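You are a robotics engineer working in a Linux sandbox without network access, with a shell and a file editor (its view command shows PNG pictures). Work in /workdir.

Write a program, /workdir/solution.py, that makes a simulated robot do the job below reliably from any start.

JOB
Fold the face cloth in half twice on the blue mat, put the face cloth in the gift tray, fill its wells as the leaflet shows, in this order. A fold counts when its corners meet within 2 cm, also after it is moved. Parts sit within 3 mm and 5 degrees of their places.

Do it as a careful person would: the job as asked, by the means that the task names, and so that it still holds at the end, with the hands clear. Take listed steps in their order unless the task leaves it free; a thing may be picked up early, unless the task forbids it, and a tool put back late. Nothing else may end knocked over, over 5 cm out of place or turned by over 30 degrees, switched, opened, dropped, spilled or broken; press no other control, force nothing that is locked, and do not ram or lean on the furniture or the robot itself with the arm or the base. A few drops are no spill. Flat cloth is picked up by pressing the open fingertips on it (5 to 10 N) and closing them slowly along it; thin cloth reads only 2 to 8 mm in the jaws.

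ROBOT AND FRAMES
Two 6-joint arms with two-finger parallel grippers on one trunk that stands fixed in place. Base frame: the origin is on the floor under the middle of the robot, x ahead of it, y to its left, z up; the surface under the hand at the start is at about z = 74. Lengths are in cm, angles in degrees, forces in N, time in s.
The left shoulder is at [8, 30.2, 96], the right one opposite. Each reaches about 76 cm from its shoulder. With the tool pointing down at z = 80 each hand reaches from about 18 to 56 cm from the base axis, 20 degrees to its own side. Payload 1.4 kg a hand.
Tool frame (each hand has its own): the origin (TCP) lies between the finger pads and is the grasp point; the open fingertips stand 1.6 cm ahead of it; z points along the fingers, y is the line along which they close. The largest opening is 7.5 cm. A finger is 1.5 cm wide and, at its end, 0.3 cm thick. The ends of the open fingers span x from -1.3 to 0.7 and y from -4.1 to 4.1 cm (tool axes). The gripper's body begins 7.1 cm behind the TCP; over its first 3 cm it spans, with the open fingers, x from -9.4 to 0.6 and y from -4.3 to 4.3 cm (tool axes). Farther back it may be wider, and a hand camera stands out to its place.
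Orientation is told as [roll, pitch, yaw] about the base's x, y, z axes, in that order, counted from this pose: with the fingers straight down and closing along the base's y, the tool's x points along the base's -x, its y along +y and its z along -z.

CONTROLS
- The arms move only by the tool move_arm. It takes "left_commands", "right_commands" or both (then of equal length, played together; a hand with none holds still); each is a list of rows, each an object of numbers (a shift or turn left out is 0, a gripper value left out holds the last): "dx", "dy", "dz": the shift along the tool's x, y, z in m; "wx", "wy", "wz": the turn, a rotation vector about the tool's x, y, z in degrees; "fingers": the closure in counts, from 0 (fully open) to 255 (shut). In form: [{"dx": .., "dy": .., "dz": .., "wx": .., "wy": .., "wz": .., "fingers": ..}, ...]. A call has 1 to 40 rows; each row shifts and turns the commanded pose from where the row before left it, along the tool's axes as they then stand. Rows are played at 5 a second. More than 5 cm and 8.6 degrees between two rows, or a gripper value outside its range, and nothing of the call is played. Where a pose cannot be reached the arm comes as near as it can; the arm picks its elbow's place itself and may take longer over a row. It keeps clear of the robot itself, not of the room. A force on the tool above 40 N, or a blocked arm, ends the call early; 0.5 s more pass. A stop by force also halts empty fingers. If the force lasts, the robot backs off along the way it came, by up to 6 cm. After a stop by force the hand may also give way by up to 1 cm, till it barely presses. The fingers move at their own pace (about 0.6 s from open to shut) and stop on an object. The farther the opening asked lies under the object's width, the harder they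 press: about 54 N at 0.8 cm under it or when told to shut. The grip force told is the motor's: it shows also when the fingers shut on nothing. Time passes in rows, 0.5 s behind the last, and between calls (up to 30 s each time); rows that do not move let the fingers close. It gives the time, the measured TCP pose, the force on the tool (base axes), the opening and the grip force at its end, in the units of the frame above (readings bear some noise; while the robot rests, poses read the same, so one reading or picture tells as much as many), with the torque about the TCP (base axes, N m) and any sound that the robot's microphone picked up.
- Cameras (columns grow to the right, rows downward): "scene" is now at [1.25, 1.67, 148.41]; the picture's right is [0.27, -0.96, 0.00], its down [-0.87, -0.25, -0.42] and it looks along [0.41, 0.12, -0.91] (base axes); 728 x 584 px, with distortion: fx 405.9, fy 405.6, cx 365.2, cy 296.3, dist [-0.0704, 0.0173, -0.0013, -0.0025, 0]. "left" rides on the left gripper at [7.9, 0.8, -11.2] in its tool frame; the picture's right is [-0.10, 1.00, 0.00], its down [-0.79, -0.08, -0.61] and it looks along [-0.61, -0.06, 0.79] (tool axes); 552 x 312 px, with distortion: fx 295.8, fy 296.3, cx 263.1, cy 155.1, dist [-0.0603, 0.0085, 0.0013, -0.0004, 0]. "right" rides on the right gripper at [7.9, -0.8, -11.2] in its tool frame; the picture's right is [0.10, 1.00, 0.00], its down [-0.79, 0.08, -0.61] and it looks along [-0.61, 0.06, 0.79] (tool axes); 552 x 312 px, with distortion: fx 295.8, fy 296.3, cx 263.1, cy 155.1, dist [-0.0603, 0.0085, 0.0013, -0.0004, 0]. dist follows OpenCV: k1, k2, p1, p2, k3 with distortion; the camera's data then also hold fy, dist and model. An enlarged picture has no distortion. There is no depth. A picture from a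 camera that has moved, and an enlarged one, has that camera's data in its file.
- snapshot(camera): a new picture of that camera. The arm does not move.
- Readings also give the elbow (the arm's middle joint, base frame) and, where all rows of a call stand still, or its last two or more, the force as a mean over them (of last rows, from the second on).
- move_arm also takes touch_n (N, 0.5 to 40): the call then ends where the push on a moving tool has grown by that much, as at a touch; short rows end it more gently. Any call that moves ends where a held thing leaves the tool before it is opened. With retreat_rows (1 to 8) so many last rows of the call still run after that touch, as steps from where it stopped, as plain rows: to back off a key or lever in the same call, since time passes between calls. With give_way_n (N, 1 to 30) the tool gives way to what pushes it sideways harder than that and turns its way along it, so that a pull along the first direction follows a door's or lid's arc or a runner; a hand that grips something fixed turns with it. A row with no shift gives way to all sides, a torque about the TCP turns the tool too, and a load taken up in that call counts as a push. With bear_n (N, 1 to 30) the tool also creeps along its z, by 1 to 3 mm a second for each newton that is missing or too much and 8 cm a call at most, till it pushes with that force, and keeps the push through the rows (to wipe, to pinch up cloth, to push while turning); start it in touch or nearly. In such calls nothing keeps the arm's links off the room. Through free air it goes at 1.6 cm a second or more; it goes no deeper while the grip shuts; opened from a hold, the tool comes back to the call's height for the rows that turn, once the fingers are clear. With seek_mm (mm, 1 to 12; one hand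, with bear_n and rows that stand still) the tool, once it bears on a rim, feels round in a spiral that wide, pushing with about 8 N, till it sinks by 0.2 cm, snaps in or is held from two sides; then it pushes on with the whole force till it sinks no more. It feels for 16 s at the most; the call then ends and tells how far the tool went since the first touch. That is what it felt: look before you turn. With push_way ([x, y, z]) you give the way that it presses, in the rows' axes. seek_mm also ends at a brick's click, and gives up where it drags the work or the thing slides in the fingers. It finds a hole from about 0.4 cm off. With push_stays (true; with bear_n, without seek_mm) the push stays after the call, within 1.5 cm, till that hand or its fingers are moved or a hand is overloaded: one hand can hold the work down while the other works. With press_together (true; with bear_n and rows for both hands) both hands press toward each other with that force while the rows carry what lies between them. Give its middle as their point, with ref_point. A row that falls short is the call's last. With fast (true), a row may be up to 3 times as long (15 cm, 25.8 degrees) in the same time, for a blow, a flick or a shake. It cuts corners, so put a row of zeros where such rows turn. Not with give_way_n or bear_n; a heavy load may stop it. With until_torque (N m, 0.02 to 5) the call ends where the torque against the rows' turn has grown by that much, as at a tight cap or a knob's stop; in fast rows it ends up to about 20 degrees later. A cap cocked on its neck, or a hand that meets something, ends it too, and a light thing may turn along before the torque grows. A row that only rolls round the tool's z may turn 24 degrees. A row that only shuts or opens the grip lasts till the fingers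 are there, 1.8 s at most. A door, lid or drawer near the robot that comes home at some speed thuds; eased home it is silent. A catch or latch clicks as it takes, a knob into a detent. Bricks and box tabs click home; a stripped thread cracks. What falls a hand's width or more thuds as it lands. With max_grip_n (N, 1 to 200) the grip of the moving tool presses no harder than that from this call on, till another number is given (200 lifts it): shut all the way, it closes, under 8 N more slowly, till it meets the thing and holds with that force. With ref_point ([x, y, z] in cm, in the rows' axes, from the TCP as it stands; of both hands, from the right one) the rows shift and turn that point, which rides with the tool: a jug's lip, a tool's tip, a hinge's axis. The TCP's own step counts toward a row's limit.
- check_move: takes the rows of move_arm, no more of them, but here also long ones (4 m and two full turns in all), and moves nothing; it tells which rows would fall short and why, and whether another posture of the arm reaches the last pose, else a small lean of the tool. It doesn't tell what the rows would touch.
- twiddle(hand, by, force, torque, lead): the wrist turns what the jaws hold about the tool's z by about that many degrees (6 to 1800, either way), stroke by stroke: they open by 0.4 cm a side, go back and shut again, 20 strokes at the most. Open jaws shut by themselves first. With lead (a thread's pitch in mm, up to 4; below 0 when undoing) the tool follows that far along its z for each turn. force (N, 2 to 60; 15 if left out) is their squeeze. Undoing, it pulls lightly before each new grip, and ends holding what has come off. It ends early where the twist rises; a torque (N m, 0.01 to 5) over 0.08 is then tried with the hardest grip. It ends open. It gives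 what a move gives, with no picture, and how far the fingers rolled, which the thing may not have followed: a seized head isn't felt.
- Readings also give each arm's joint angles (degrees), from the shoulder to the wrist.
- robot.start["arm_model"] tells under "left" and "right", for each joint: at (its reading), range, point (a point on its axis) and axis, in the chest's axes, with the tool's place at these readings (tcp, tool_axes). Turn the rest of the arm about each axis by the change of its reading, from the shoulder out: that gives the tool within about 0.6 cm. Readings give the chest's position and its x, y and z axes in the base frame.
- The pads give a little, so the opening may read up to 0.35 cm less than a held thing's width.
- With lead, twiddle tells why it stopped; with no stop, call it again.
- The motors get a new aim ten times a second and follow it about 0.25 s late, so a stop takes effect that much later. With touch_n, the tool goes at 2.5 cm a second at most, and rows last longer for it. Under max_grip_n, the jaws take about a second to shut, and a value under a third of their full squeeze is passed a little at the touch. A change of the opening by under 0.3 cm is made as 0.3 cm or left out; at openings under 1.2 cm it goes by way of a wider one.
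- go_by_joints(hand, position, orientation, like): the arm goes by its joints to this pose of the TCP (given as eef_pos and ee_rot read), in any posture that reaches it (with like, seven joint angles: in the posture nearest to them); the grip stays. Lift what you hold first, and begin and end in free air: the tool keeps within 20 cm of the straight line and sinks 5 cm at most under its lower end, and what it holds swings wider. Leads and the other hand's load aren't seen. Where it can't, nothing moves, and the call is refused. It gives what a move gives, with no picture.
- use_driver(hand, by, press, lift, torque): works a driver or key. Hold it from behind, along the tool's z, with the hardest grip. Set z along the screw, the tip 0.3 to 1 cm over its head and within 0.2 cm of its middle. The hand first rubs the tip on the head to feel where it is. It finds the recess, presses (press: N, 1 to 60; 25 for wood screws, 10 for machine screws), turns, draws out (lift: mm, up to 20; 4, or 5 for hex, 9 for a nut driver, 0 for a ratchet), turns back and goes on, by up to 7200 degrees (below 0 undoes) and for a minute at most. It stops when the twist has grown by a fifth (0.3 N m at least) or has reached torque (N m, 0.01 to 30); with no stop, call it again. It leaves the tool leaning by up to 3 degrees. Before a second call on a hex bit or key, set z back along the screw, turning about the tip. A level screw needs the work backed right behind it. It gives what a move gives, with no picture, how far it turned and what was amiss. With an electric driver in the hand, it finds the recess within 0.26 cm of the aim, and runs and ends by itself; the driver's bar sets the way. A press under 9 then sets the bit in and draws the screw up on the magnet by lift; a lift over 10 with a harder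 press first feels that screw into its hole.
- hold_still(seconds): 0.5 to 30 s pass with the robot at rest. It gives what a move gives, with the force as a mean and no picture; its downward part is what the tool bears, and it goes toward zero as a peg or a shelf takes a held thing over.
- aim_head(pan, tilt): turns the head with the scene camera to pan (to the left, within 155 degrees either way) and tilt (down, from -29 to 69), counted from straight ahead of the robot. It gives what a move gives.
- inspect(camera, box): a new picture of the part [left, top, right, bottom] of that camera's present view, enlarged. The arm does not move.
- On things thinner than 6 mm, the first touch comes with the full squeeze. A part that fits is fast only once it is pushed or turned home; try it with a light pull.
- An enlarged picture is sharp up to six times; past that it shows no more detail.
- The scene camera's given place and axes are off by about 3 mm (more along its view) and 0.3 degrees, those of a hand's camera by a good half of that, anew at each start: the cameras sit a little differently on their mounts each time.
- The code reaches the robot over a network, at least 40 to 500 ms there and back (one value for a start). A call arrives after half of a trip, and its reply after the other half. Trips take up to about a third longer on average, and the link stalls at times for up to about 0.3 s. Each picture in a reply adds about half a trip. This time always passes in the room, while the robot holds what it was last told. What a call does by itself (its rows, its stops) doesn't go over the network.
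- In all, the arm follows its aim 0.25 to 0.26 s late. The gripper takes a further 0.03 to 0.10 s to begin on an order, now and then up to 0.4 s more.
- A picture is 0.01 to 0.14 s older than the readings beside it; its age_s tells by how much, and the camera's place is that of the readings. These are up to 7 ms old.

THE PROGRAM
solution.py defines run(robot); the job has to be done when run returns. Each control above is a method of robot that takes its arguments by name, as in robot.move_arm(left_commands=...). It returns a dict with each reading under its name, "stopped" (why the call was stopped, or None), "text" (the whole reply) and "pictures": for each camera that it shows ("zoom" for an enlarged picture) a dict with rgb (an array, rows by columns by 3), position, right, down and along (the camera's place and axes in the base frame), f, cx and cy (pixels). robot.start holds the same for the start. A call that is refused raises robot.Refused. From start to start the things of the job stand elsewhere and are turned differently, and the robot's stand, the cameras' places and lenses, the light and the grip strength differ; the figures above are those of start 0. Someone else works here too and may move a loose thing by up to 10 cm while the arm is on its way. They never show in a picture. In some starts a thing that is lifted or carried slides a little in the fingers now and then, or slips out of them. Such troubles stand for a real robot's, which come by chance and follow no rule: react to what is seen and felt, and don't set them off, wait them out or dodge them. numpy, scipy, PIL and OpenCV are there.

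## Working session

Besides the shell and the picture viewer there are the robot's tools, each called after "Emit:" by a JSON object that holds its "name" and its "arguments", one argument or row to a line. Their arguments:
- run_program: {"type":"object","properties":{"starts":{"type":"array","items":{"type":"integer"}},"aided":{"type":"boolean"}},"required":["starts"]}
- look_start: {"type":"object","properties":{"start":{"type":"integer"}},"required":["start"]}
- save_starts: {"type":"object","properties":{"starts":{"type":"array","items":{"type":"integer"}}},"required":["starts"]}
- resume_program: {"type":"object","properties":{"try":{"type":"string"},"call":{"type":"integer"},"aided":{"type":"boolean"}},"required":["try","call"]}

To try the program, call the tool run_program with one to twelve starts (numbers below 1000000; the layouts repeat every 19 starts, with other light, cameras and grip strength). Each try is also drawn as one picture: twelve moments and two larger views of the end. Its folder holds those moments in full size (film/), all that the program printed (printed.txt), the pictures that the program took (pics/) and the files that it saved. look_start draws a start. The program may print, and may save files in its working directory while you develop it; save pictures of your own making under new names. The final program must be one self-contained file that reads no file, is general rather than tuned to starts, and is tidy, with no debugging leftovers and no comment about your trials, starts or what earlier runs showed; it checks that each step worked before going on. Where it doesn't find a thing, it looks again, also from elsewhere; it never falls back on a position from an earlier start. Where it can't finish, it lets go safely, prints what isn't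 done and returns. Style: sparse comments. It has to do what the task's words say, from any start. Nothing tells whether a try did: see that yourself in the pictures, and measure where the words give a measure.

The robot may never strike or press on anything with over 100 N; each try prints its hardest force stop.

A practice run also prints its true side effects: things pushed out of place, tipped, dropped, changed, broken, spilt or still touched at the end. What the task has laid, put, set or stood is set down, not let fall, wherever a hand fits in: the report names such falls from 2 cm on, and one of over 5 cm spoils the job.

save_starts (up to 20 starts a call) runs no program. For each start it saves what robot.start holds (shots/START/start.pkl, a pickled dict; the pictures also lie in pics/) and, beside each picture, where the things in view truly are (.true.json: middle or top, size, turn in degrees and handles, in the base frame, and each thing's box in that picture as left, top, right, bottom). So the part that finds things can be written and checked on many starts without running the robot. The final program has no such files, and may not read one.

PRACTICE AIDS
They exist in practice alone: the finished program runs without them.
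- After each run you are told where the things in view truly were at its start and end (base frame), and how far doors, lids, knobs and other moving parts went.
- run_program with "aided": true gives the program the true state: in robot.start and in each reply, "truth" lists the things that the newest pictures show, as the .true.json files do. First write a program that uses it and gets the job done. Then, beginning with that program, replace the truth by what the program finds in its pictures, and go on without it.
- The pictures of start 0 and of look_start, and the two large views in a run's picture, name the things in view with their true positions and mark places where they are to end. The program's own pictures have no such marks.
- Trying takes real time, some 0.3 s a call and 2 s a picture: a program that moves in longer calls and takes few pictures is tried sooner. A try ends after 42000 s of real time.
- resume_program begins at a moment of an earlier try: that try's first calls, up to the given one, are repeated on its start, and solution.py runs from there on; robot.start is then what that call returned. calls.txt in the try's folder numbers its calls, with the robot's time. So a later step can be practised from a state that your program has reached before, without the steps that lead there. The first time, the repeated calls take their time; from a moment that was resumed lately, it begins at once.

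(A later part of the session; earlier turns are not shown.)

```bash
cd /workdir; cat src/k_pack.py; cat exp/glog.py exp/r2.py tools/t30.py tools/res.sh
```

```text
PAD = np.array([-0.3, 0.0, 0.9])
YAWS = np.arange(0.0, 360.0, 15.0)


def turns_left(R):
    """By how many quarter turns a good with these axes is from standing upright."""
    return int(round(1 - R[2, 2]))


class Grip:
    """The fingers on a good that lies level with these axes; p and R are the good's pose in the tool's axes."""

    def __init__(self, good, axes, yaw, lean):
        self.good, self.yaw, self.lean = good, yaw, lean
        self.R = grip_axes(yaw, lean).T @ axes
        self.p = PAD - self.R[:, 2] * good.handle * (turns_left(axes) < 2)
        self.width = good.extent(self.R[1])
        self.opening = min(self.width + 1.8, 7.5)
        self.cost = abs(lean - 10) / 100 + self.width / 20

    @property
    def points(self):
        return self.good.corners @ self.R.T + self.p

    def tool(self, p, R):
        """The tool's pose when the good has this one."""
        R = R @ self.R.T
        return p - R @ self.p, R

    def leans(self):
        """The leans at which the good can be set down, each with its axes there at no yaw."""
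        leans = [lean for lean in self.lean + np.array([0, -90, 90]) if abs(lean) < 65]
        return [(lean, self.good.levelled(grip_axes(0, lean) @ self.R)) for lean in leans]


def grips_on(good, axes):
    upright = abs(axes[2, 2]) > 0.9
    yaws = YAWS if good.round and upright else heading(axes[:, 0 if upright else 2]) + 90 * np.arange(4)
    grips = [Grip(good, axes, yaw, lean) for yaw in yaws for lean in (range(-20, 41, 10) if upright else range(-45, 51, 5))]
    return [grip for grip in grips if grip.width < 6.8 and (good.name != 'brush' or abs(grip.R[1, 2]) < 0.5 or not upright)]


class Planner:
    """Chooses a good's next move: into its well, or to a spot on the mat from which it gets nearer to that."""
    ENOUGH = 0.25

    def __init__(self, worker, good):
        self.worker, self.room, self.good, self.known = worker, worker.room, good, {}
        spots = at(grid(np.arange(max(26, worker.mat_front + 6), 49, 3.0), np.arange(-12, 46, 3.0)), MAT_Z)
        gaps = self.room.gap(spots[:, None], but=[good.name], far=9.0)
        costs = dist(spots[:, :2], (34, 8)) / 40 - gaps / 6
        chosen = np.argsort(costs)[:36]
        chosen = chosen[gaps[chosen] > min(5.5, gaps.max() - 0.5)]
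        self.spots, self.costs = spots[chosen], (costs[chosen] - costs.min()) / 2

    def ease(self, hand, p, R, opening, back):
        return np.minimum(*(self.room.ease(hand, q, R, opening, [self.good.name]) for q in (p, p + back))).clip(max=1.0)

    def at_pick(self, hand, grips, found):
        p, R = map(np.array, zip(*(grip.tool(found.p, found.R) for grip in grips)))
        ease = np.zeros(len(grips))
        for opening in {grip.opening for grip in grips}:
            some = np.array([grip.opening == opening for grip in grips])
            ease[some] = self.ease(hand, p[some] + UP * 0.2, R[some], opening, -Packer.HOVER * R[some, :, 2])
        return ease - abs(R[:, 2, 1]) / 2

    def on_mat(self, hand, grip, lean, axes):
        """For each spot and yaw of the tool, how well the good is set down or picked up there."""
        height = self.good.extent(axes[2]) / 2 - (grip_axes(0, lean) @ grip.p)[2]
        key = hand, lean, round(height, 1)
            p, R = np.repeat(self.spots + UP * height, len(YAWS), 0), np.tile(grip_axes(YAWS, lean), (len(self.spots), 1, 1))
            self.known[key] = self.ease(hand, p + UP * 0.2, R, 7.0, -Packer.HOVER * R[..., 2]).reshape(-1, len(YAWS))

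    def at_well(self, hand, grip):
        """How well the good goes into its well in this grip, and its best axes there."""
        seat, axes = self.worker.seated(self.good), grip.leans()[0][1]
        yaws = YAWS if self.good.round else heading(seat.R[:, 0]) - heading(axes[:, 0]) + np.array([0, 180])
        key = hand, grip.lean, grip.width, self.good.round or round(yaws[0]) % 360
            p, R = grip.tool(seat.p, turn(UP, yaws) @ axes)
            ease = np.minimum(self.ease(hand, p + UP * 0.7, R, grip.width + 0.8, 3.5 * UP) + 0.3, hand.margin(p, R) / 8)
            self.known[key] = ease.clip(max=1.0) + np.minimum(hand.margin(p, R), 40) / 400 - 0.1
        return self.known[key].max(), turn(UP, yaws[self.known[key].argmax()]) @ axes

    def onward(self, axes):
        """For each spot and each turn of the good there, how well its next step forward can be done."""
        key = tuple((axes[:, 2] if self.good.round else axes.ravel()).round().astype(int))
            best = np.full((len(self.spots), len(YAWS)), -1.0)
            for hand, grip in product(self.worker.hands, grips_on(self.good, axes)):
                goals = [self.on_mat(hand, grip, *down).max() for down in grip.leans() if turns_left(down[1]) < turns_left(axes)]
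                goal = self.at_well(hand, grip)[0] if turns_left(axes) == 0 else max(goals, default=0)
                if goal > 0:
                    here = np.roll(self.on_mat(hand, grip, grip.lean, axes), -round(grip.yaw / 15), 1)
                    best = np.maximum(best, np.minimum(here, goal) - grip.cost / 2)
            self.known[key] = best

    def moves(self, hand, grip, pick, direct):
        """Where the good can go in this grip: value, fit, hand, grip, place and axes; no place means its well."""
        turns = turns_left(grip.leans()[0][1])
        if direct and turns == 0:
            ease, axes = self.at_well(hand, grip)
            fit = min(pick, ease)
            yield fit + 0.1 * (pick + ease) + 3 * (fit > 2 * self.ENOUGH) - grip.cost, fit, hand, grip, None, axes
        for lean, axes in grip.leans():
            if turns_left(axes) <= turns:
                fit = np.minimum(pick, self.on_mat(hand, grip, lean, axes))
                value = fit + np.minimum(self.onward(axes), 0.8) - self.costs[:, None] - abs(wrap(YAWS - grip.yaw)) / 900 - grip.cost - 1
                value += (fit > self.ENOUGH) * (turns - turns_left(axes)) * 1.5
                i, j = np.unravel_index(value.argmax(), value.shape)
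                yield value[i, j], fit[i, j], hand, grip, self.spots[i] + UP * self.good.extent(axes[2]) / 2, turn(UP, YAWS[j]) @ axes

    def choose(self, moves):
        moves = [move for move in moves if move[1] > 0.05]
        if not moves:
            raise Mishap('the %s is out of reach' % self.good.name)
        self.best = max(moves, key=lambda move: move[0])
        return self.best[2:]

    def plan(self, found):
        level = self.good.levelled(found.R)
        grips, flat = grips_on(self.good, level), tilt_of(found.R @ level.T) < 6
        return self.choose(move for hand in self.worker.hands for grip, pick in zip(grips, self.at_pick(hand, grips, found))
                           if pick > 0 for move in self.moves(hand, grip, pick, flat))


class Packer:
    """Takes the goods to their wells."""
    HOVER, SQUEEZE = 6.0, 15
    ASIDE = {'left': (15, 30, 88.5), 'right': (-25, 30, 88.5)}
    FINE = (0.2, 0.15, 0.12, 0.1, 0.08, 0.06, 0.06, 0.05)

    def __init__(self, worker):
        self.worker, self.room = worker, worker.room

    def others(self, good):
        return [found.solid() for found in self.worker.found.values() if found.good is not good]

    def pick(self, hand, grip, found):
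        w = self.worker
        p, R = grip.tool(found.p, found.R)
        w.jaws([hand], grip.opening)
        w.travel(hand, p - R[:, 2] * self.HOVER, R)
        seen = found
        for back, reach, blurs in ((3.5, 0.5, (0.35, 0.3)), (1.8, 0.2, ())):
            view, before = w.snap(hand), seen
            sight = Sight(view, w.mat, found.p, w.fingers_in(view, hand))
            seen = free_fit([sight], before, np.eye(3), np.array([reach, reach, 0.05, 1, 1, 2]), blurs + self.FINE)
            self.note('pick', hand, view, seen, before)
            if seen.score < 0.5 or dist(seen.p, before.p) > 3 * reach:
                raise Mishap('the %s is not where it was' % found.good.name)
            p = grip.tool(seen.p, found.R)[0]
            w.go(hand, p - R[:, 2] * back, R, step=2)
            w.settle([hand], 0.15, 1)
        w.go(hand, p, step=1)
        w.settle([hand], 0.15, 2)
        w.jaws([hand], 0, max_grip_n=self.SQUEEZE)
        if abs(hand.opening + 0.1 - grip.width) > 0.5:
            raise Mishap('the fingers did not close on the %s' % found.good.name)
        grip.p = grip.p + hand.R.T @ (p - hand.p) * [1, 0, 1]
        hand.load = grip
        del self.room.prisms[found.good.name]

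    def note(self, *a):
        pass

    def feel(self, hand, view):
        """Finds how the good sits in the fingers."""
        w, grip = self.worker, hand.load
        held = Found(grip.good, hand.p + hand.R @ grip.p, hand.R @ grip.R)
        sight = Sight(view, w.mat, held.p, w.fingers_in(view, hand))
        seen = free_fit([sight], held, hand.R, np.array([0.25, 0.1, 0.12, 0.5, 3, 0.7]), self.FINE)
        self.note('feel', hand, view, seen, held)
        grip.p, grip.R = hand.R.T @ (seen.p - hand.p), hand.R.T @ seen.R
        return seen

    def bear(self, hand, force, rows, **options):
        self.worker.stay(hand, rows, bear_n=force, push_way=(hand.R.T @ -UP).tolist(), **options)

    def release(self, hand, spare):
        w, width = self.worker, hand.load.width
        w.jaws([hand], min(width + spare, 7.5))
        hand.load = None
        hand.resync()
        w.go(hand, hand.p - unit(hand.R[:, 2] - UP) * self.HOVER, step=2)

    def set_down(self, hand, p, R):
        w, grip = self.worker, hand.load
        w.travel(hand, *grip.tool(p + UP * 1.5, R))
        self.feel(hand, w.snap(hand))
        w.go(hand, *grip.tool(p + UP * 0.4, R), step=1)
        w.settle([hand], 0.2, 1)
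        self.bear(hand, 4, 6)
        found = Found(grip.good, at(hand.p + hand.R @ grip.p, p[2]), R)
        self.release(hand, 1.8)
        w.place(found)

    def insert(self, hand, R):
        w, grip = self.worker, hand.load
        good, depth = grip.good, Tray.FOAM - Tray.FLOOR
        seat = w.seated(good).p
        w.travel(hand, *grip.tool(seat + UP * (depth + 2.3), R))
        for height in (0.6, 0.35):
            view = w.snap(hand)
            held = self.feel(hand, view)
            placed = w.sight_tray(hand, view, w.fingers_in(view, hand, self.others(good) + [held.solid()] + w.cloth_solid()))
            if placed is None:
                raise Mishap('the tray is not where it was')
            back = view.R @ placed[0].R.T
            goal, axes = view.pos + back @ (seat - placed[0].pos), back @ R
            self.note('well', hand, view, Found(good, goal, axes), held)
            w.go(hand, *grip.tool(goal + UP * (depth + height), axes), step=1)
            w.settle([hand], 0.06, 3)
        level = grip.tool(goal, axes)[0][2]
        self.bear(hand, 5, 14)
        if hand.p[2] > level + 0.6:
            self.bear(hand, 8, 5, seek_mm=5, may_stop=True)
        if hand.p[2] > level + 0.6:
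            raise Mishap('the %s did not go into its well' % good.name)
        self.release(hand, 0.8)
        w.place(w.seated(good))
        w.packed.append(good.name)

    def step(self, good, direct):
        """Makes the good's next move."""
        w = self.worker
        hand = next((hand for hand in w.hands if hand.load), None)
        if hand:
            w.find_tray()
            planner = Planner(w, good)
            _, _, p, R = planner.choose(planner.moves(hand, hand.load, 1.0, direct))
        else:
            w.survey()
            found = refit([w.sight(w.found[good.name].solid())], w.found[good.name], w.board, (0.2, 0.2, 3, 6, 6), self.FINE)
            hand, grip, p, R = Planner(w, good).plan(found)
            self.pick(hand, grip, found)
        if p is None:
            self.insert(hand, R)
        else:
            self.set_down(hand, p, R)
        w.park(hand)

    def back_off(self):
        """Gets the hands out of the way after a mishap; a good that is still held goes aside, out of the tray's sight line."""
        w = self.worker
        for hand in w.hands:
            hand.resync()
            if hand.load and hand.opening > hand.load.width - 0.6:
                w.go(hand, hand.p + UP * 3)
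                w.travel(hand, *hand.kin.pose(np.r_[self.ASIDE[hand.name], hand.kin.polar(hand.p, hand.R)[3:]]))
            elif not w.parked(hand):
                hand.load = None
                w.jaws([hand], min(7.5, hand.opening + 1.5), may_stop=True)
                w.go(hand, hand.p - unit(hand.R[:, 2] - UP) * self.HOVER, step=2, may_stop=True)
                w.park(hand)

    def pack(self, good):
        mishaps = 0
        for _ in range(14):
            try:
                self.step(good, mishaps % 3 < 2)
            except Mishap as mishap:
                print('%s; trying again' % mishap)
                mishaps += 1
                self.back_off()
            if good.name in self.worker.packed:
                return
        raise Mishap('the %s could not be got into its well' % good.name)

NAMES = dict(tin='balm tin', fizzer='bath fizzer', bottle='bath oil bottle', brush='nail brush', soap='lilac soap')
TRUE_WELL = dict(tin=(12.73, .15), fizzer=(12.73, -6.2), bottle=(12.73, 6.2), brush=(6.56, -4.7), soap=(6.56, 4.78))


def true_good(name):
    t, tr = STATE['truth'].get(NAMES[name]), STATE['truth'].get('gift tray')
    if not t:
        return ''
    c = np.array(t['centre'], float)
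    loc = (c - tr['centre']) @ turn(UP, tr['yaw'] + 90)
    off = loc[:2] - TRUE_WELL[name]
    return '%s t%s y%s' % (c, t['tilt'], t['yaw']) + (' WELL%s' % (10 * off).round().astype(int)) * int(abs(off).max() < 3) + ' (old)' * (t['time'] < STATE['time'] - 1)


def note_good(self, what, hand, view, seen, before):
    log('   ', what, 'd%s r%s s%.2f' % ((10 * (seen.p - before.p) @ (hand.R if what == 'feel' else np.eye(3))).round().astype(int),
        (to_rotvec(seen.R @ before.R.T) @ hand.R).round().astype(int), seen.score), true_good(seen.good.name))
    im, g = view.rgb.copy(), seen.good
    eye = (view.pos - seen.p) @ seen.R
    a, b = (((eye - g.points) * n).sum(-1) > 0 for n in (g.one, g.other))
    for q in view.project(g.points[np.where(g.smooth, a ^ b, a | b)] @ seen.R.T + seen.p):
        cv2.circle(im, tuple(np.round(q * 8).astype(int)), 8, (255, 0, 0), -1, cv2.LINE_AA, 3)
    STATE['n'] = STATE.get('n', 0) + 1
    if what != 'well':
        cv2.imwrite('g%03d_%s_%s.png' % (STATE['n'], what, g.name), im[..., ::-1])
        pickle.dump(dict(view=view.__dict__, p=hand.p, R=hand.R, o=hand.opening, mat=self.worker.mat, name=g.name, before=(before.p, before.R),
                         seen=(seen.p, seen.R), truth=STATE['truth'], tray=self.worker.tray.pose), open('g%03d_%s.pkl' % (STATE['n'], what), 'wb'))


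Packer.note = note_good
_plan = Planner.plan


def plan(self, found):
    STATE['good'] = found.good.name
    out = _plan(self, found)
    log('PLAN', found.good.name, found.p, 'tilt %.0f s%.2f' % (tilt_of(found.R), found.score), true_good(found.good.name), '->', out[0].name, 'yaw %.0f lean %d w%.1f fit %.1f' % (out[1].yaw, out[1].lean, out[1].width, self.best[1]), out[2])
    return out


Planner.plan = plan
_print = print


def print(*a, **k):
    if not k:
        log('PRINT', *a)
    _print(*a, **k)

_cloth = cloth
cloth = lambda: true_good(STATE['good']) if STATE.get('good') else _cloth()
_sight = Worker.sight_tray


def sight_tray(self, hand, view, hidden):
    STATE['placed'] = None
    out = _sight(self, hand, view, hidden)
    log('    tray', STATE['placed'])
    return out


_pc = place_camera


def place_camera(*a):
    out = _pc(*a)
    STATE['placed'] = out and 'x%s sd%s n%d share%.2f' % (out[0], (10 * np.sqrt(np.diag(out[1]))).round(1), out[2], out[3])
    return out


Worker.sight_tray = sight_tray


def save(w, f):
    pickle.dump({'%.1f' % STATE['time']: ([h.fault.tolist() for h in w.hands], f.ahead, f.side)}, open('state.pkl', 'ab'))
def run(robot):
    layout(robot);w=Worker(robot);k=Packer(w);k.__dict__.update(VAR)
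    for h,x in zip(w.hands,SAVED[0]): h.fault=np.array(x);h.looks=[0,0,0];h.read(robot.start);h.resync()
    w.cloth_packed=True;w.look();STATE['cloth']=1
    try:
        for g in w.goods:
            k.pack(g)
            w.snap();log('==',g.name,true_good(g.name))
    except Exception as e:
        log(traceback.format_exc());print(repr(e))
    w.zoom(w.view,w.tray.box())
exec(open("/workdir/tools/fake.py").read().split("\nif __name__")[0])
G={g.name:g for g in GOODS};ims=[]
for f in sorted(glob.glob('/workdir/runs/%s/g*feel.pkl'%sys.argv[1])):
    d=pickle.load(open(f,'rb'));v=asview(d['view'],View);T=Tray(d['tray']);held=Found(G[d['name']],*d['seen'])
    if dist(held.p,T.well(d['name']))>7: continue
    hid=cover(v,[s@d['R'].T+d['p'] for s in finger_solids(d['o'])]+[held.solid(),T.world(grid((-14.7,1.7),(-8.2,8.2),(.5,4.)))],5)
    o=place_camera(v,T,hid,2.5,np.array([2.]*3+[.7]*3));print(f[-14:],o and (o[0],(10*np.sqrt(np.diag(o[1]))).round(1),o[2],round(o[3],2)))
    im=v.rgb.copy();im[hid>0]//=2;u=v.shifted(o[0]) if o else v
    for q in u.project(T.world(T.edges(T.local(u.pos))[0])).clip(-99,999): cv2.circle(im,tuple(np.round(q*8).astype(int)),8,(0,255,0),-1,cv2.LINE_AA,3)
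    ims.append(im)
sheet(ims[:6],2,w=600)
#!/bin/bash
# res.sh TRY DUMPINDEX 'dict(...)' exp
cd /workdir; python3 - "$@" <<'Q' > exp/_r.py
import sys,pickle
a=sys.argv;f=open('runs/%s/state.pkl'%a[1],'rb')
for _ in range(int(a[2])+1): d=list(pickle.load(f).values())[0]
print('\nSAVED=',repr(([[round(x,4) for x in f] for f in d[0]],float(d[1]),int(d[2]))));print('VAR=',a[3]);print(open(a[4]).read())
Q
tools/mk.sh exp/glog.py exp/_r.py
```

```bash
cd /workdir; cat src/j_cloth.py; cat exp/log.py exp/e9.py; cat tools/fake.py; ls runs/022_start1 runs | head -80
```

```text
class Hold:
    """A hand at a point of the cloth's edge, or at many. A stage is: run in from that point, height, tip, opening."""

    def __init__(self, hand, flip, lean, edge, inward, floor=MAT_Z):
        self.hand, self.flip, self.lean = hand, flip, lean
        self.edge, self.inward = at(edge, floor), inward

    def moved(self, edge, inward, floor=MAT_Z):
        return Hold(self.hand, self.flip, self.lean, edge, inward, floor)

    def pose(self, stage):
        R = tipped(self.inward + 90 * self.flip, self.lean, self.inward, stage[2])
        p = self.edge + way(self.inward) * stage[0] + UP * stage[1] - R @ FINGERTIP
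        return p, np.broadcast_to(R, p.shape + (3,))

    def path(self, stages):
        return [self.pose(stage) for stage in stages]

    def ease(self, room, stages):
        ease = np.full(self.edge.shape[:-1] or 1, 1.8)
        for stage in stages:
            p, R = self.pose(stage)
            left = ease > 0
            if left.any():
                ease[left] = np.minimum(ease[left], room.ease(self.hand, p.reshape(-1, 3)[left], R.reshape(-1, 3, 3)[left], stage[3]))
        return ease


class Pinch:
    """The inner finger stands on the cloth at this depth, and the outer one slides in from beside the edge."""

    def __init__(self, depth, tip, press):
        self.depth, self.tip, self.press = depth, tip, press
        self.opening = (depth + 0.9) / way(tip)[0]
        self.stages = [self.stage(self.opening), self.stage(0.4, 4)]

    def stage(self, opening, lift=0):
        half = way(self.tip) * opening / 2
        return self.depth - half[0], 0.1 + half[1] + lift, self.tip, opening


def way_out(stage, toward, opening):
    """From a stage out over the held edge, so that it falls that way, and up."""
    return [(stage[0] + toward * run, stage[1] + rise, stage[2] + toward * tip, opening)
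            for run, rise, tip in ((0, 0, 0), (2.7, 3.5, 8), (3.7, 7.4, 25))]


class Folder:
    """Spreads the cloth, folds it twice and puts it in the tray."""
    CORNER, END, STACK = Pinch(3.2, 0, 7), Pinch(4.3, 4, 9), Pinch(6.0, 10, 9)
    INSET, END_FROM_CREASE, END_SHIFT, STRIPE = 2.0, 8.95, 0.15, 10.7
    # The second fold draws the outer layer in. For that, the first leaves the top layer askew, its two corners ahead by these.
    SKEW, LEEWAY = 0.9, np.array([-0.8, 0.7])
    HANG = [(2, 17, 25, 0.4)] + [(-4, 28.4, 25, 0.4)] * 4
    LAY = [(-3, 25.9, 25, 0.4), (3.5, 21.9, 25, 0.4), (15.5, 9.9, 25, 0.4)]
    BACK = [(12, 10, 25, 0.4), (7, 6, 25, 0.4), (2.8, 2.6, 25, 0.4)]
    DROP = way_out((2.4, 1.7, 25), -1, 3.0)
    END_UP = [(7, 4.3, 0, 0.8), (13.8, 8.5, -10, 0.8)]
    END_DOWN = [(-8.4, 6.5, -25, 0.8), (-5.2, 4, -25, 0.8), (-5.6, 4, -25, 0.8)]
    END_DROP = way_out((-5.2, 3, -25), 1, 4.3)
    STACK_UP = [(8, 4.5, 25, 1.2), (11, 9, 25, 1.2), (12, 15.5, 25, 1.2)]
    STACK_DOWN = [(14, 15, 25, 1.2), (14, 9.5, 25, 1.2), (10.5, 6.5, 25, 1.2), (8, 4.5, 25, 1.2)]
    STACK_DROP = way_out((6, 2.2, 25), -1, 5.0)

    def __init__(self, worker):
        self.worker, self.room = worker, worker.room
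        self.ahead, self.side, self.seen = 0.0, 1, None
        self.ways = list(product(worker.hands, (1, -1), (0, 15, 30, -15)))

    def mask(self, view, area, in_tray=False):
        w = self.worker
        hidden = cover(view, [w.board.box()] + [w.tray.box()] * (not in_tray) + [f.solid() for f in w.found.values()], 2)
        shown = cover(view, [at(area, MAT_Z)]) & cover(view, [at(w.mat_area, MAT_Z)]) & ~(hidden | w.arms_in(view))
        return cloth_mask(view, w.mat, shown, in_tray)

    def outline(self, round_about=None, levels=(CLOTH_TOP,), in_tray=False):
        """The cloth's outline, from an enlarged picture of that area or of where it is found."""
        w = self.worker
        if round_about is None:
            view = w.snap()
            self.seen = self.mask(view, rectangle(((w.back - w.mat_front) / 2, 55), ((w.back + w.mat_front) / 2, 15)))
            round_about = outline_of(view, self.seen)
            if not len(round_about):
                raise Mishap('the cloth is not to be seen')
        low, high = round_about[:, :2].min(0) - 3, round_about[:, :2].max(0) + 3
        low[0] = max(low[0], w.mat_front + 0.3)
        area = rectangle((high - low) / 2, (high + low) / 2)
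        view = w.zoom(w.view, at(area, MAT_Z + 1))
        return outline_of(view, self.mask(view, area, in_tray), levels)

    def quad(self, layers, length, round_about=None):
        """The corners of the folded cloth, if it lies square with about that length."""
        levels = CLOTH_TOP + np.array([0, 0.8 * (layers - 1)]) + Tray.FLOOR * (round_about is not None)
        quad = quad_of(self.outline(round_about, levels, round_about is not None), self.ahead)
        if quad is None or abs(dist(quad, np.roll(quad, -1, 0)) - [CLOTH_SIDE / 2, length] * 2).max() > 2.6:
            raise Mishap('the folded cloth does not lie square')
        self.ahead = heading(quad[2] - quad[1]) - 90
        return quad

    def unmoved(self):
        """Whether what shows of the cloth's rim is where it was seen."""
        w, view = self.worker, self.worker.snap()
        cloth, mat = cloth_and_mat(view, w.mat)
        clear = w.arms_in(view) == 0
        inside = clear & ndi.binary_erosion(self.seen, iterations=3)
        return (mat > np.maximum(cloth, 0.4))[inside].sum() < 30 + 0.03 * inside.sum()

    def hover(self, hold, pinch):
        w = self.worker
        w.jaws([hold.hand], pinch.opening)
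        w.travel(hold.hand, *hold.pose(pinch.stage(pinch.opening, 4)))

    def pinch(self, hold, pinch):
        w, hand = self.worker, hold.hand
        above, R = hold.pose(pinch.stage(pinch.opening))
        w.go(hand, above + UP * 1.3)
        w.settle([hand])
        push = dict(bear_n=pinch.press, push_way=(R.T @ -UP).tolist())
        w.stay(hand, 7, may_stop=True, **dict(push, bear_n=3.0))
        w.stay(hand, 7, may_stop=True, **push)
        shift = hand.p - above
        openings = np.r_[np.linspace(pinch.opening, 0, 9)[1:], 0, 0]
        lagging = np.r_[pinch.opening, openings[:-1]]
        w.move({hand: [(hold.pose(pinch.stage(a))[0] + shift, hand.R, b) for a, b in zip(openings, lagging)]}, may_stop=True, **push)
        if hand.opening > 1.4 or hand.grip < 5:
            w.jaws([hand], 0)
        w.go(hand, hand.p + UP * 1.5)
        if hand.opening < 0.15:
            raise Mishap('the %s fingers did not catch the cloth' % hand.name)

    def grasp(self, holds, pinch):
        for hold in holds:
            self.hover(hold, pinch)
        if not self.unmoved():
            raise Mishap('the cloth was moved')
        for hold in holds:
            self.pinch(hold, pinch)

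    def carry(self, holds, stages, step=1.5):
        self.worker.move({hold.hand: hold.path(stages) for hold in holds}, step=step)
        if any(hold.hand.opening < 0.15 for hold in holds):
            raise Mishap('the cloth slipped from the fingers')

    def let_go(self, holds, stages):
        w, hands = self.worker, [hold.hand for hold in holds]
        self.carry(holds, stages[:1])
        w.jaws(hands, stages[0][3])
        self.carry(holds, stages[1:], 2)
        w.park(*hands)

    def corner_holds(self, right, left):
        """For each hand, the ways to hold its corner by the edge that runs to the other one."""
        w = self.worker
        return [[Hold(hand, hand.side, lean, corner.p + way(yaw)[:2] * self.INSET, yaw - 90 * hand.side) for lean in leans]
                for hand, corner, yaw, leans in ((w.right, right, right.ahead, (20, 30, 10, 38)), (w.left, left, left.behind, (10, 20, 0, 30)))]

    def apart(self, *holds):
        """The gap between the two hands as they pinch."""
        one, other = (Room.BALLS[:, :3] @ R.T + p for p, R in (hold.pose(self.CORNER.stage(0.4)) for hold in holds))
        return (dist(one[:, None], other) - Room.BALLS[:, 3:] - Room.BALLS[:, 3]).min()

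    def plan_corners(self, outline):
        """Holds on two corners of one edge, or else a shift that the cloth needs first."""
        shifts = at(grid(np.arange(-10, 11, 2), np.arange(-10, 11, 2)), 0)
        cost = np.linalg.norm(shifts, axis=1) / 8 - np.minimum(self.gaps(at(outline[::8], MAT_Z) + shifts[:, None]), 4) / 2
        corners = [corner for corner in corners_of(outline) if corner.flaw < 2.2]
        pairs = [(a, b) for a in corners for b in corners if a is not b and a.flaw + b.flaw < 3.3
                 and 23 < (b.run - a.run) % (0.2 * len(outline)) < 33 and a.p[1] < b.p[1]]
        still, plans = len(shifts) // 2, []
        for pair in sorted(pairs, key=lambda pair: pair[0].flaw + pair[1].flaw)[:3]:
            ways = self.corner_holds(*pair)
            ease = np.array([[hold.moved(hold.edge + shifts, hold.inward).ease(self.room, self.CORNER.stages) for hold in some]
                             for some in ways])
            both = [(min(ease[0, i, still], ease[1, j, still], self.apart(a, b) - 1.5, 1.0) - (i + j) / 50, [a, b])
                    for (i, a), (j, b) in product(*map(enumerate, ways))]
            fit, holds = max(both, key=lambda option: option[0])
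            if fit > 0.45 or ease[..., still].max(1).min() > 0.5:
                return holds, None, None
            total = cost - 2 * ease.max(1).min(0)
            plans.append((total.min(), total.argmin(), pair[ease[..., still].max(1).argmin()].p))
        if plans:
            _, best, near = min(plans, key=lambda plan: plan[0])
        else:
            best, near = cost.argmin(), outline[self.room.gap(at(outline, MAT_Z)[:, None]).argmin()]
        return None, shifts[best], near

    def gaps(self, rims):
        return np.minimum(self.room.gap(rims, far=5.0), rims[..., 0].min(-1) - self.worker.mat_front + 1)

    def tug(self, outline, near, shift):
        """Drags the cloth by a pinch a little way in from that point."""
        w = self.worker
        inward = unit(outline.mean(0) - near)
        spot = at(near + 7.5 * inward, MAT_Z + 1.2)
        x = grid(heading(inward) + np.array([0, 180, 25, -25, 155, 205]), (0, 15, 30))
        R = grip_axes(*x.T)
        p = spot - R @ FINGERTIP
        ease = np.array([np.minimum(self.room.ease(hand, p, R, 6.0), self.room.ease(hand, p + shift, R, 6.0)) for hand in w.hands])
        side, best = np.unravel_index(np.minimum(ease, 1.5).argmax(), ease.shape)
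        hand, p, R = w.hands[side], p[best], R[best]
        w.jaws([hand], 6.0)
        w.travel(hand, p + UP * 6, R)
        w.go(hand, p + UP * 0.6, touch_n=14, may_stop=True)
        w.stay(hand, 8, bear_n=5.0, push_way=(R.T @ -UP).tolist())
        w.jaws([hand], 0)
        start = hand.p + UP * 1.0
        w.move({hand: [(start, R), (start + shift, R)]}, step=1.5)
        w.jaws([hand], 5.0)
        w.go(hand, hand.p + UP * 7)
        w.park(hand)

    def edge_hold(self, hand, lean, origin, ahead):
        """A hand at its end of the edge that has its middle at origin."""
        return Hold(hand, -hand.side, lean, origin + way(ahead + 90)[..., :2] * hand.side * (CLOTH_SIDE / 2 - self.INSET), ahead)

    def tray_holds(self, hold, middle):
        """The four ways to lay the cloth in the tray; middle is from the held edge to its middle, along and across."""
        tray = self.worker.tray
        inward = tray.pose[2] + 90 * np.arange(4)
        return hold.moved(tray.world(Tray.COMPARTMENT) - turn(UP, inward) @ at(middle, 0), inward, MAT_Z + Tray.FLOOR)

    def plan_spread(self, holds):
        """Where to lay the cloth out so that all later steps are in reach: its near edge's middle, heading, leans, and the end to fold over."""
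        w, room = self.worker, self.room
        x = grid(np.arange(max(27, w.mat_front + 4.5), 39, 1.5), np.arange(-2, 38, 0.75), np.arange(-18, 19, 6))
        rim = along(rectangle((8.5, CLOTH_SIDE / 2), (8.5, 0)), 1.5)[0]
        gaps = self.gaps(at(x[:, None, :2], MAT_Z) + at(rim, 0) @ turn(UP, x[:, 2]).swapaxes(1, 2))
        x, gaps = (a[gaps > min(1.5, gaps.max() - 0.5)] for a in (x, gaps))
        leans, stages = (10, 20, 30), [self.HANG[-1], self.LAY[-1]] + self.DROP
        first = np.array([[self.edge_hold(hold.hand, lean, x[:, :2], x[:, 2]).ease(room, stages) - abs(lean - hold.lean) / 40
                           for lean in leans] for hold in holds])
        keep = np.argsort(-first.max(1).min(0) - np.minimum(gaps, 3.5) / 2)[:300]
        x, gaps, first, scores = x[keep], gaps[keep], first[..., keep], []
        for side in (1, -1):
            def end(side, run):
                return x[:, :2] + (way(x[:, 2]) * run + way(x[:, 2] + 90) * side * CLOTH_SIDE / 2)[:, :2], x[:, 2] - 90 * side
            second = [self.second_ease(Hold(*how, *end(side, 4.5)), end(-side, 4.5)[0]) for how in self.ways]
            third = [self.stack_ease(Hold(*how, *end(-side, 7)), (7.5, 0)).max(0) for how in self.ways]
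            ease = np.array([*first.max(1), np.max(second, 0), np.max(third, 0)])
            scores.append(ease.min(0) + 0.1 * ease.sum(0) + np.minimum(gaps, 3.5) / 2 - abs(x[:, 2]) / 60 - x[:, 0] / 60 + 0.15 * side)
        other, best = np.unravel_index(np.argmax(scores), np.shape(scores))
        return x[best, :2], x[best, 2], [leans[e[:, best].argmax()] for e in first], 1 - 2 * other

    def fold_once(self):
        """Hangs the cloth by two corners, lays over half of it down, and brings those corners back onto the other two."""
        w = self.worker
        for _ in range(4):
            outline = self.outline()
            holds, shift, near = self.plan_corners(outline)
            if holds:
                break
            self.tug(outline, near, shift)
        else:
            raise Mishap('two corners of the cloth could not be got at')
        origin, ahead, leans, self.side = self.plan_spread(holds)
        hands, leeway = [hold.hand for hold in holds], self.LEEWAY[::-self.side]

        def edge():
            return [self.edge_hold(hand, lean, origin, ahead) for hand, lean in zip(hands, leans)]
        self.grasp(holds, self.CORNER)
        self.carry(holds, [self.CORNER.stage(0.4, 6.5)], 2.5)
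        w.settle(hands, 0.3, 1)
        self.carry(edge(), self.HANG, 2.5)
        self.carry(edge(), self.LAY)
        corners = self.laid_corners(origin, ahead)
        self.ahead = heading(corners[1] - corners[0]) - 90
        origin, ahead = self.advanced(corners.mean(0) - way(self.ahead + 90)[:2] * self.side * self.SKEW, self.ahead, leeway)
        self.carry(edge(), self.BACK)
        w.settle(hands, 0.2, 2)
        for _ in range(2):
            leads = self.corner_leads(corners)
            if leads is None or abs(leads - leeway).max() < 0.35:
                break
            origin, ahead = self.advanced(origin, ahead, 0.8 * (leeway - leads).clip(-1.5, 1.5))
            self.carry(edge(), self.BACK[-1:])
            w.settle(hands, 0.15, 2)
        self.let_go(edge(), self.DROP)

    def laid_corners(self, origin, ahead):
        """The right and the left corner that lie on the mat."""
        area = origin + rectangle((5, 15), (2, 0)) @ turn(UP, ahead)[:2, :2].T
        found = [corner for corner in corners_of(self.outline(area)) if corner.flaw < 3]
        ends = [origin + way(ahead + 90 * side)[:2] * CLOTH_SIDE / 2 for side in (-1, 1)]
        corners = np.array([min((corner.p for corner in found), key=lambda p: dist(p, end), default=origin) for end in ends])
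        if dist(corners, ends).max() > 5 or abs(dist(*corners) - CLOTH_SIDE) > 1.3:
            raise Mishap('the cloth did not lie out flat')
        return corners

    def advanced(self, origin, ahead, shifts):
        """An edge's middle and heading after its right and left corner have gone ahead by these."""
        return origin + way(ahead)[:2] * shifts.mean(), ahead - np.degrees((shifts[1] - shifts[0]) / CLOTH_SIDE)

    def corner_leads(self, corners):
        """How far the two held corners would come to lie ahead of these, told by the stripe on the top layer."""
        w, out = self.worker, way(self.ahead)
        view = w.zoom(w.view, [at(corners, MAT_Z) + out * run for run in (-3, 17)])
        shares = colour_shares(view, w.mat)
        return edge_offsets(view, shares['cream'] + shares['white'], shares['purple'], corners + out[:2] * self.STRIPE, out, MAT_Z + 2)

    def second_ease(self, hold, goal):
        return np.minimum(hold.ease(self.room, self.END.stages + self.END_UP[-1:]),
                          hold.moved(goal, hold.inward).ease(self.room, self.END_DOWN[:1] + self.END_DROP)) - abs(hold.lean) / 60

    def fold_twice(self):
        """Brings one end over onto the other."""
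        w, quad = self.worker, self.quad(2, CLOTH_SIDE)
        start, goal = (quad[j] + unit(quad[k] - quad[j]) * self.END_FROM_CREASE for k, j in ((3, 2), (0, 1))[::self.side])
        goal = goal + way(self.ahead)[:2] * self.END_SHIFT
        hold = max((Hold(*how, start, self.ahead - 90 * self.side) for how in self.ways),
                   key=lambda hold: min(self.second_ease(hold, goal)[0], 1.2 - abs(hold.lean) / 60) + 0.1 * hold.flip * self.side)
        self.grasp([hold], self.END)
        over = hold.moved(goal, hold.inward)
        w.move({hold.hand: hold.path(self.END_UP) + over.path(self.END_DOWN)}, step=1.5)
        w.settle([hold.hand], 0.2, 2)
        self.let_go([over], self.END_DROP)

    def stack_ease(self, hold, middle):
        there = self.tray_holds(hold, middle).ease(self.room, self.STACK_DOWN[:2] + self.STACK_DROP)
        return np.minimum(hold.ease(self.room, self.STACK.stages + self.STACK_UP[-1:]), there[:, None]) - abs(hold.lean) / 60

    def to_tray(self):
        """Lifts the folded cloth by its open end and drags it down into the tray."""
        w, quad = self.worker, np.roll(self.quad(4, CLOTH_SIDE / 2), self.side - 1, 0)
        edge, inward = quad[:2].mean(0), heading(quad[1] - quad[0]) + 90
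        middle = turn(UP, -inward)[:2, :2] @ (quad.mean(0) - edge) + [1.7, 0]

        def scores(hold):
            turns = wrap(self.tray_holds(hold, middle).inward - inward)
            return np.minimum(self.stack_ease(hold, middle)[:, 0], 1.2 - abs(hold.lean) / 60) - abs(turns) / 600
        hold = max((Hold(*how, edge, inward) for how in self.ways), key=lambda hold: scores(hold).max())
        hand = hold.hand
        self.grasp([hold], self.STACK)
        self.carry([hold], self.STACK_UP)
        w.settle([hand], 0.3, 1)
        for _ in range(3):
            before, there, best = w.tray.box(), self.tray_holds(hold, middle), scores(hold).argmax()
            over = hold.moved(there.edge[best], there.inward[best], there.edge[best, 2])
            hanging = over.pose(self.STACK_DOWN[0])
            w.move({hand: list(zip(*hand.kin.arc(hand.aim, hanging, 4))) + [hanging] * 3}, step=2.5)
            w.find_tray()
            if dist(before, w.tray.box()).max() < 0.6:
                break
        self.carry([over], self.STACK_DOWN[1:])
        self.let_go([over], self.STACK_DROP)
        self.ahead, w.cloth_packed = over.inward + 90, True


import pickle, time, traceback
np.set_printoptions(precision=1, suppress=True, linewidth=200)
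TRAYS = {0: [43.5, -9.1], 1: [34.8, -13.6], 2: [33.3, 1.6], 3: [38.1, -16.0], 4: [35.0, -18.1], 5: [38.8, -7.8], 6: [37.2, -21.2], 7: [36.2, -16.1], 8: [38.7, -21.5], 9: [35.4, -2.5], 10: [47.1, -3.0], 11: [32.5, -17.3], 12: [42.7, 0.9], 13: [35.2, -19.8], 14: [35.6, -18.7], 15: [36.8, -6.4], 16: [33.3, -14.8], 17: [33.2, -5.3], 18: [35.6, -12.1]}
ARM_MODEL = {'left': {'at': [-7.2, 15.17, 0.0, 92.04, 72.65, 90.25, -7.48], 'range': [[-148.0, 173.0], [-88.0, 118.0], [0.0, 0.0], [2.0, 175.0], [-88.0, 88.0], [2.0, 178.0], [-118.0, 118.0]], 'point': [[6.0, 30.0, -4.09], [7.98, 30.25, 0.0], [7.98, 30.25, 0.0], [14.84, 31.11, 25.48], [39.82, 34.27, 23.96], [43.76, 34.77, 16.57], [39.85, 34.29, 13.03]], 'axis': [[0.0, 0.0, -1.0], [-0.1253, 0.9921, 0.0], [0.0, 0.0, 0.0], [-0.1253, 0.9921, 0.0], [-0.1253, 0.9921, 0.0], [0.9921, 0.1253, 0.0025], [-0.0019, -0.0046, 1.0]], 'slides': [False, False, False, False, False, False, False], 'tcp': [35.47, 34.37, -0.08], 'tool_axes': [[-1.0, 0.0049, -0.0019], [0.0049, 1.0, 0.0046], [0.0019, 0.0046, -1.0]]}, 'right': {'at': [49.86, 28.6, 0.0, 73.27, 77.72, 89.64, 49.62], 'range': [[-148.0, 173.0], [-88.0, 118.0], [0.0, 0.0], [2.0, 175.0], [-88.0, 88.0], [2.0, 178.0], [-118.0, 118.0]], 'point': [[6.0, -30.0, -4.09], [7.29, -28.47, 0.0], [7.29, -28.47, 0.0], [15.43, -18.81, 23.18], [31.68, 0.46, 24.01], [34.27, 3.52, 16.64], [31.72, 0.54, 13.08]], 'axis': [[0.0, 0.0, 1.0], [-0.7645, 0.6446, 0.0], [0.0, 0.0, 0.0], [-0.7645, 0.6446, 0.0], [-0.7645, 0.6446, 0.0], [-0.6446, -0.7645, -0.0072], [-0.0001, 0.0096, -1.0]], 'slides': [False, False, False, False, False, False, False], 'tcp': [27.32, 0.64, -0.01], 'tool_axes': [[-1.0, -0.0042, 0.0001], [-0.0042, 0.9999, 0.0096], [-0.0001, 0.0096, -1.0]]}}
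T0, STATE, LOG = time.time(), {'time': 0, 'truth': {}}, []


def log(*a):
    with open('log.txt', 'a') as f:
        print('%4.0f/%4.0f' % (STATE['time'], time.time() - T0), *a, file=f)


def remember(reply):
    STATE['time'], STATE['reply'] = reply.get('time', STATE['time']), reply
    for t in reply.get('truth', []):
        if 'centre' in t:
            STATE['truth'][t['name']] = dict(t, time=STATE['time'])


def cloth():
    t = STATE['truth'].get('face cloth')
    return '' if not t else str(t['own_corners']).replace(', ', ',') + ' o%.2f t%.1f' % (t['lies_open'], t['top_z']) + ' (old)' * (t['time'] < STATE['time'] - 1)


def mismatch():
    t = STATE['truth'].get('face cloth')
    if not t:
        return ''
    c = np.array(t['own_corners'])[:, :2]
    return ' '.join('%d%d:%.1f' % (i, j, dist(c[i], c[j])) for i, j in ((0, 3), (1, 2), (0, 1), (2, 3), (0, 2), (1, 3)) if dist(c[i], c[j]) < 12)


_note, _play = Body.note, Body.play


def note(self, reply):
    remember(reply)
    return _note(self, reply)


def play(self, rows, may_stop=False, **options):
    try:
        return _play(self, rows, may_stop, **options)
    finally:
        r = STATE['reply']
        log('  ', '%dr' % max(map(len, rows.values())), *(k for k in options if k != 'push_way'), r['stopped'] or '',
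            *('%s%s e%s Fz%.0f o%.2f' % (h.name[0], h.p, (10 * (h.p - h.aim[0])).round().astype(int), r[h.name + '_force'][2], h.opening) for h in rows),
            cloth() if STATE.get('cloth') else '')
        if r['stopped'] or any('out of reach' in k for k in r):
            log('TEXT', r['text'].replace('\n', ' | ')[:900])


Body.note, Body.play = note, play


def traced(cls, *names):
    for name in names:
        def wrapper(self, *a, _f=getattr(cls, name), _n=name, **k):
            log('>', _n)
            out = _f(self, *a, **k)
            if out is not None:
                log('<', _n, str(out).replace('\n', '')[:200])
            return out
        setattr(cls, name, wrapper)


def layout(robot):
    remember(robot.start)
    robot.start.setdefault('arm_model', ARM_MODEL)
    t = STATE['truth'].get('gift tray')
    return min(TRAYS, key=lambda n: dist(TRAYS[n], t['centre'][:2])) if t else -1


def rel(ahead):
    c = np.array(STATE['truth']['face cloth']['own_corners'])[:, :2]
    M = np.array([way(ahead), way(ahead + 90)])[:, :2]
    pairs = [(i, j) for i in range(4) for j in range(i) if dist(c[i], c[j]) < 12]
    return ' '.join('%d-%d(%.1f %.1f)' % (i, j, *(M @ (c[i] - c[j]))) for i, j in pairs if i + j != 2 and i + j != 4) + ' max %.1f' % max([dist(c[i], c[j]) for i, j in pairs] or [99])

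traced(Folder,'pinch','tug','laid_corners','let_go','quad','corner_leads','unmoved','plan_spread')
traced(Worker,'view_tray')
def save(w,f):
    pickle.dump({'%.1f'%STATE['time']:([h.fault.tolist() for h in w.hands],f.ahead,f.side)},open('state.pkl','ab'))
def run(robot):
    n=layout(robot);w=Worker(robot);f=Folder(w)
    w.park();w.look();n=layout(robot) if n<0 else n;log('layout',n)
    w.find_tray();w.find_board();w.find_goods()
    log('offset',w.tray.pose[:2]-STATE['truth']['gift tray']['centre'][:2])
    w.calibrate();log(*[(len(h.looks),h.fault[:6]) for h in w.hands]);w.find_goods()
    STATE['cloth']=1
    try:
        for step in (f.fold_once,f.fold_twice,f.to_tray):
            w.find_tray();step();w.snap();save(w,f);log('==',step.__name__,cloth(),f.side,rel(f.ahead))
            w.zoom(w.view,np.array(STATE['truth']['face cloth']['centre'])+grid((-9,9),(-15,15),[0]))
        f.quad(4,13.8,w.tray.world(at(rectangle((6,6),(-6.5,0)),0)))
    except Exception as e:
        log(traceback.format_exc());print(repr(e))
"""Offline stand-in: a Worker filled from a saved survey, with no robot behind it."""
import sys; sys.path.insert(0,'/workdir/tools')
exec(open('/workdir/tools/t9.py').read().split("if __name__")[0])
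load('b_kin','c_motion','g_clothsee','h_room','i_worker','j_cloth','k_pack')
GOODS=make_goods()
class Robot:
    def __init__(s,n): s.start=pickle.load(open(f'/workdir/shots/{n}/start.pkl','rb'));s.rows=0;s.calls=0
    def move_arm(s,left_commands=None,right_commands=None,**k):
        s.calls+=1;s.rows+=len(left_commands or right_commands);out={'stopped':None}
        for r in (left_commands or [])+(right_commands or []):
            assert np.linalg.norm([r.get(k,0) for k in('dx','dy','dz')])<.05 and np.linalg.norm([r.get(k,0) for k in('wx','wy','wz')])<8.6,r
        for h in s.w.hands: out.update({h.name+'_eef_pos':h.order[0],h.name+'_ee_rot':to_rpy(h.order[1]),h.name+'_gripper_force':20,h.name+'_opening':max(h.width,.4)})
        return out
def worker(n):
    d=pickle.load(open(f'/workdir/data/survey{n}.pkl','rb'));r=Robot(n);w=r.w=Worker(r);w.d=d
    r.aim_head=lambda **k:0;w.snap=lambda h=None:asview(d['scene'],View);w.look()
    w.find_wooden=lambda kind,known=None:kind(d['wood'][kind is Board]);w.find_tray();w.find_board()
    f='/workdir/data/found%d.pkl'%n
    if not os.path.exists(f):
        S=Sight(asview(d['goods'],View),w.mat,at(w.board.pose,74));o={}
        for g in GOODS:
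            x=seek_good(S,g,w.board,lambda p:(p[:,0]>12)&(p[:,0]<58)&(p[:,1]<82)&(p[:,1]>24))[0];o[g.name]=(x.p,x.R,x.score,0,0)
        pickle.dump(o,open(f,'wb'))
    w.found={}
    for g in GOODS:
        p,R,s,rest,x=pickle.load(open(f,'rb'))[g.name];w.found[g.name]=F=Found(g,p,R,s);F.rest,F.x=rest,x;w.room.put(g.name,[F.solid()])
    return w
if __name__=='__main__':
  for n in range(19):
    w=worker(n);t=time.time();w.park();w.snap=lambda h=None:None;w.fingers_in=lambda *a:None;o=[]
    for h in w.hands:
        def st(hand,view,hid):
            cam=hand.p+hand.R@CAMERA;hand.looks.append(0);o.append('%s r%d d%d z%d'%(hand.name[0],hand.kin.chain(hand.p,hand.R)[0][5],dist(cam,w.tray.world([8,0,0])),cam[2]-74))
        w.sight_tray=st;w.calibrate(h)
    print(n,*o,sep=' | ',end=' ');print(w.robot.rows,'%.1fs'%(time.time()-t))
runs:
002_start1
003_start0
004_start0
005_start0
006_start8
007_start8
008_start8
009_start8
010_start8
011_start0
011_start1
011_start2
011_start3
011_start4
011_start5
011_start6
011_start7
011_start8
011_start9
012_start10
012_start11
012_start12
012_start13
012_start14
012_start15
012_start16
012_start17
012_start18
013_start21
013_start27
013_start29
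013_start31
013_start37
013_start45
014_start0
014_start1
014_start12
014_start13
014_start4
014_start8
015_start0
015_start1
015_start12
015_start13
015_start4
015_start8
016_start0
016_start1
016_start12
016_start13
016_start4
016_start8
017_start0
018_start0
019_start0
019_start1
019_start12
019_start13
019_start3
019_start7
020_start1
021_start1
022_start1

runs/022_start1:
calls.txt
film
film.png
g001_pick.pkl
g001_pick_tin.png
g002_pick.pkl
g002_pick_tin.png
g003_pick.pkl
g003_pick_tin.png
g004_feel.pkl
g004_feel_tin.png
g005_feel.pkl
g005_feel_tin.png
g006_pick.pkl
```

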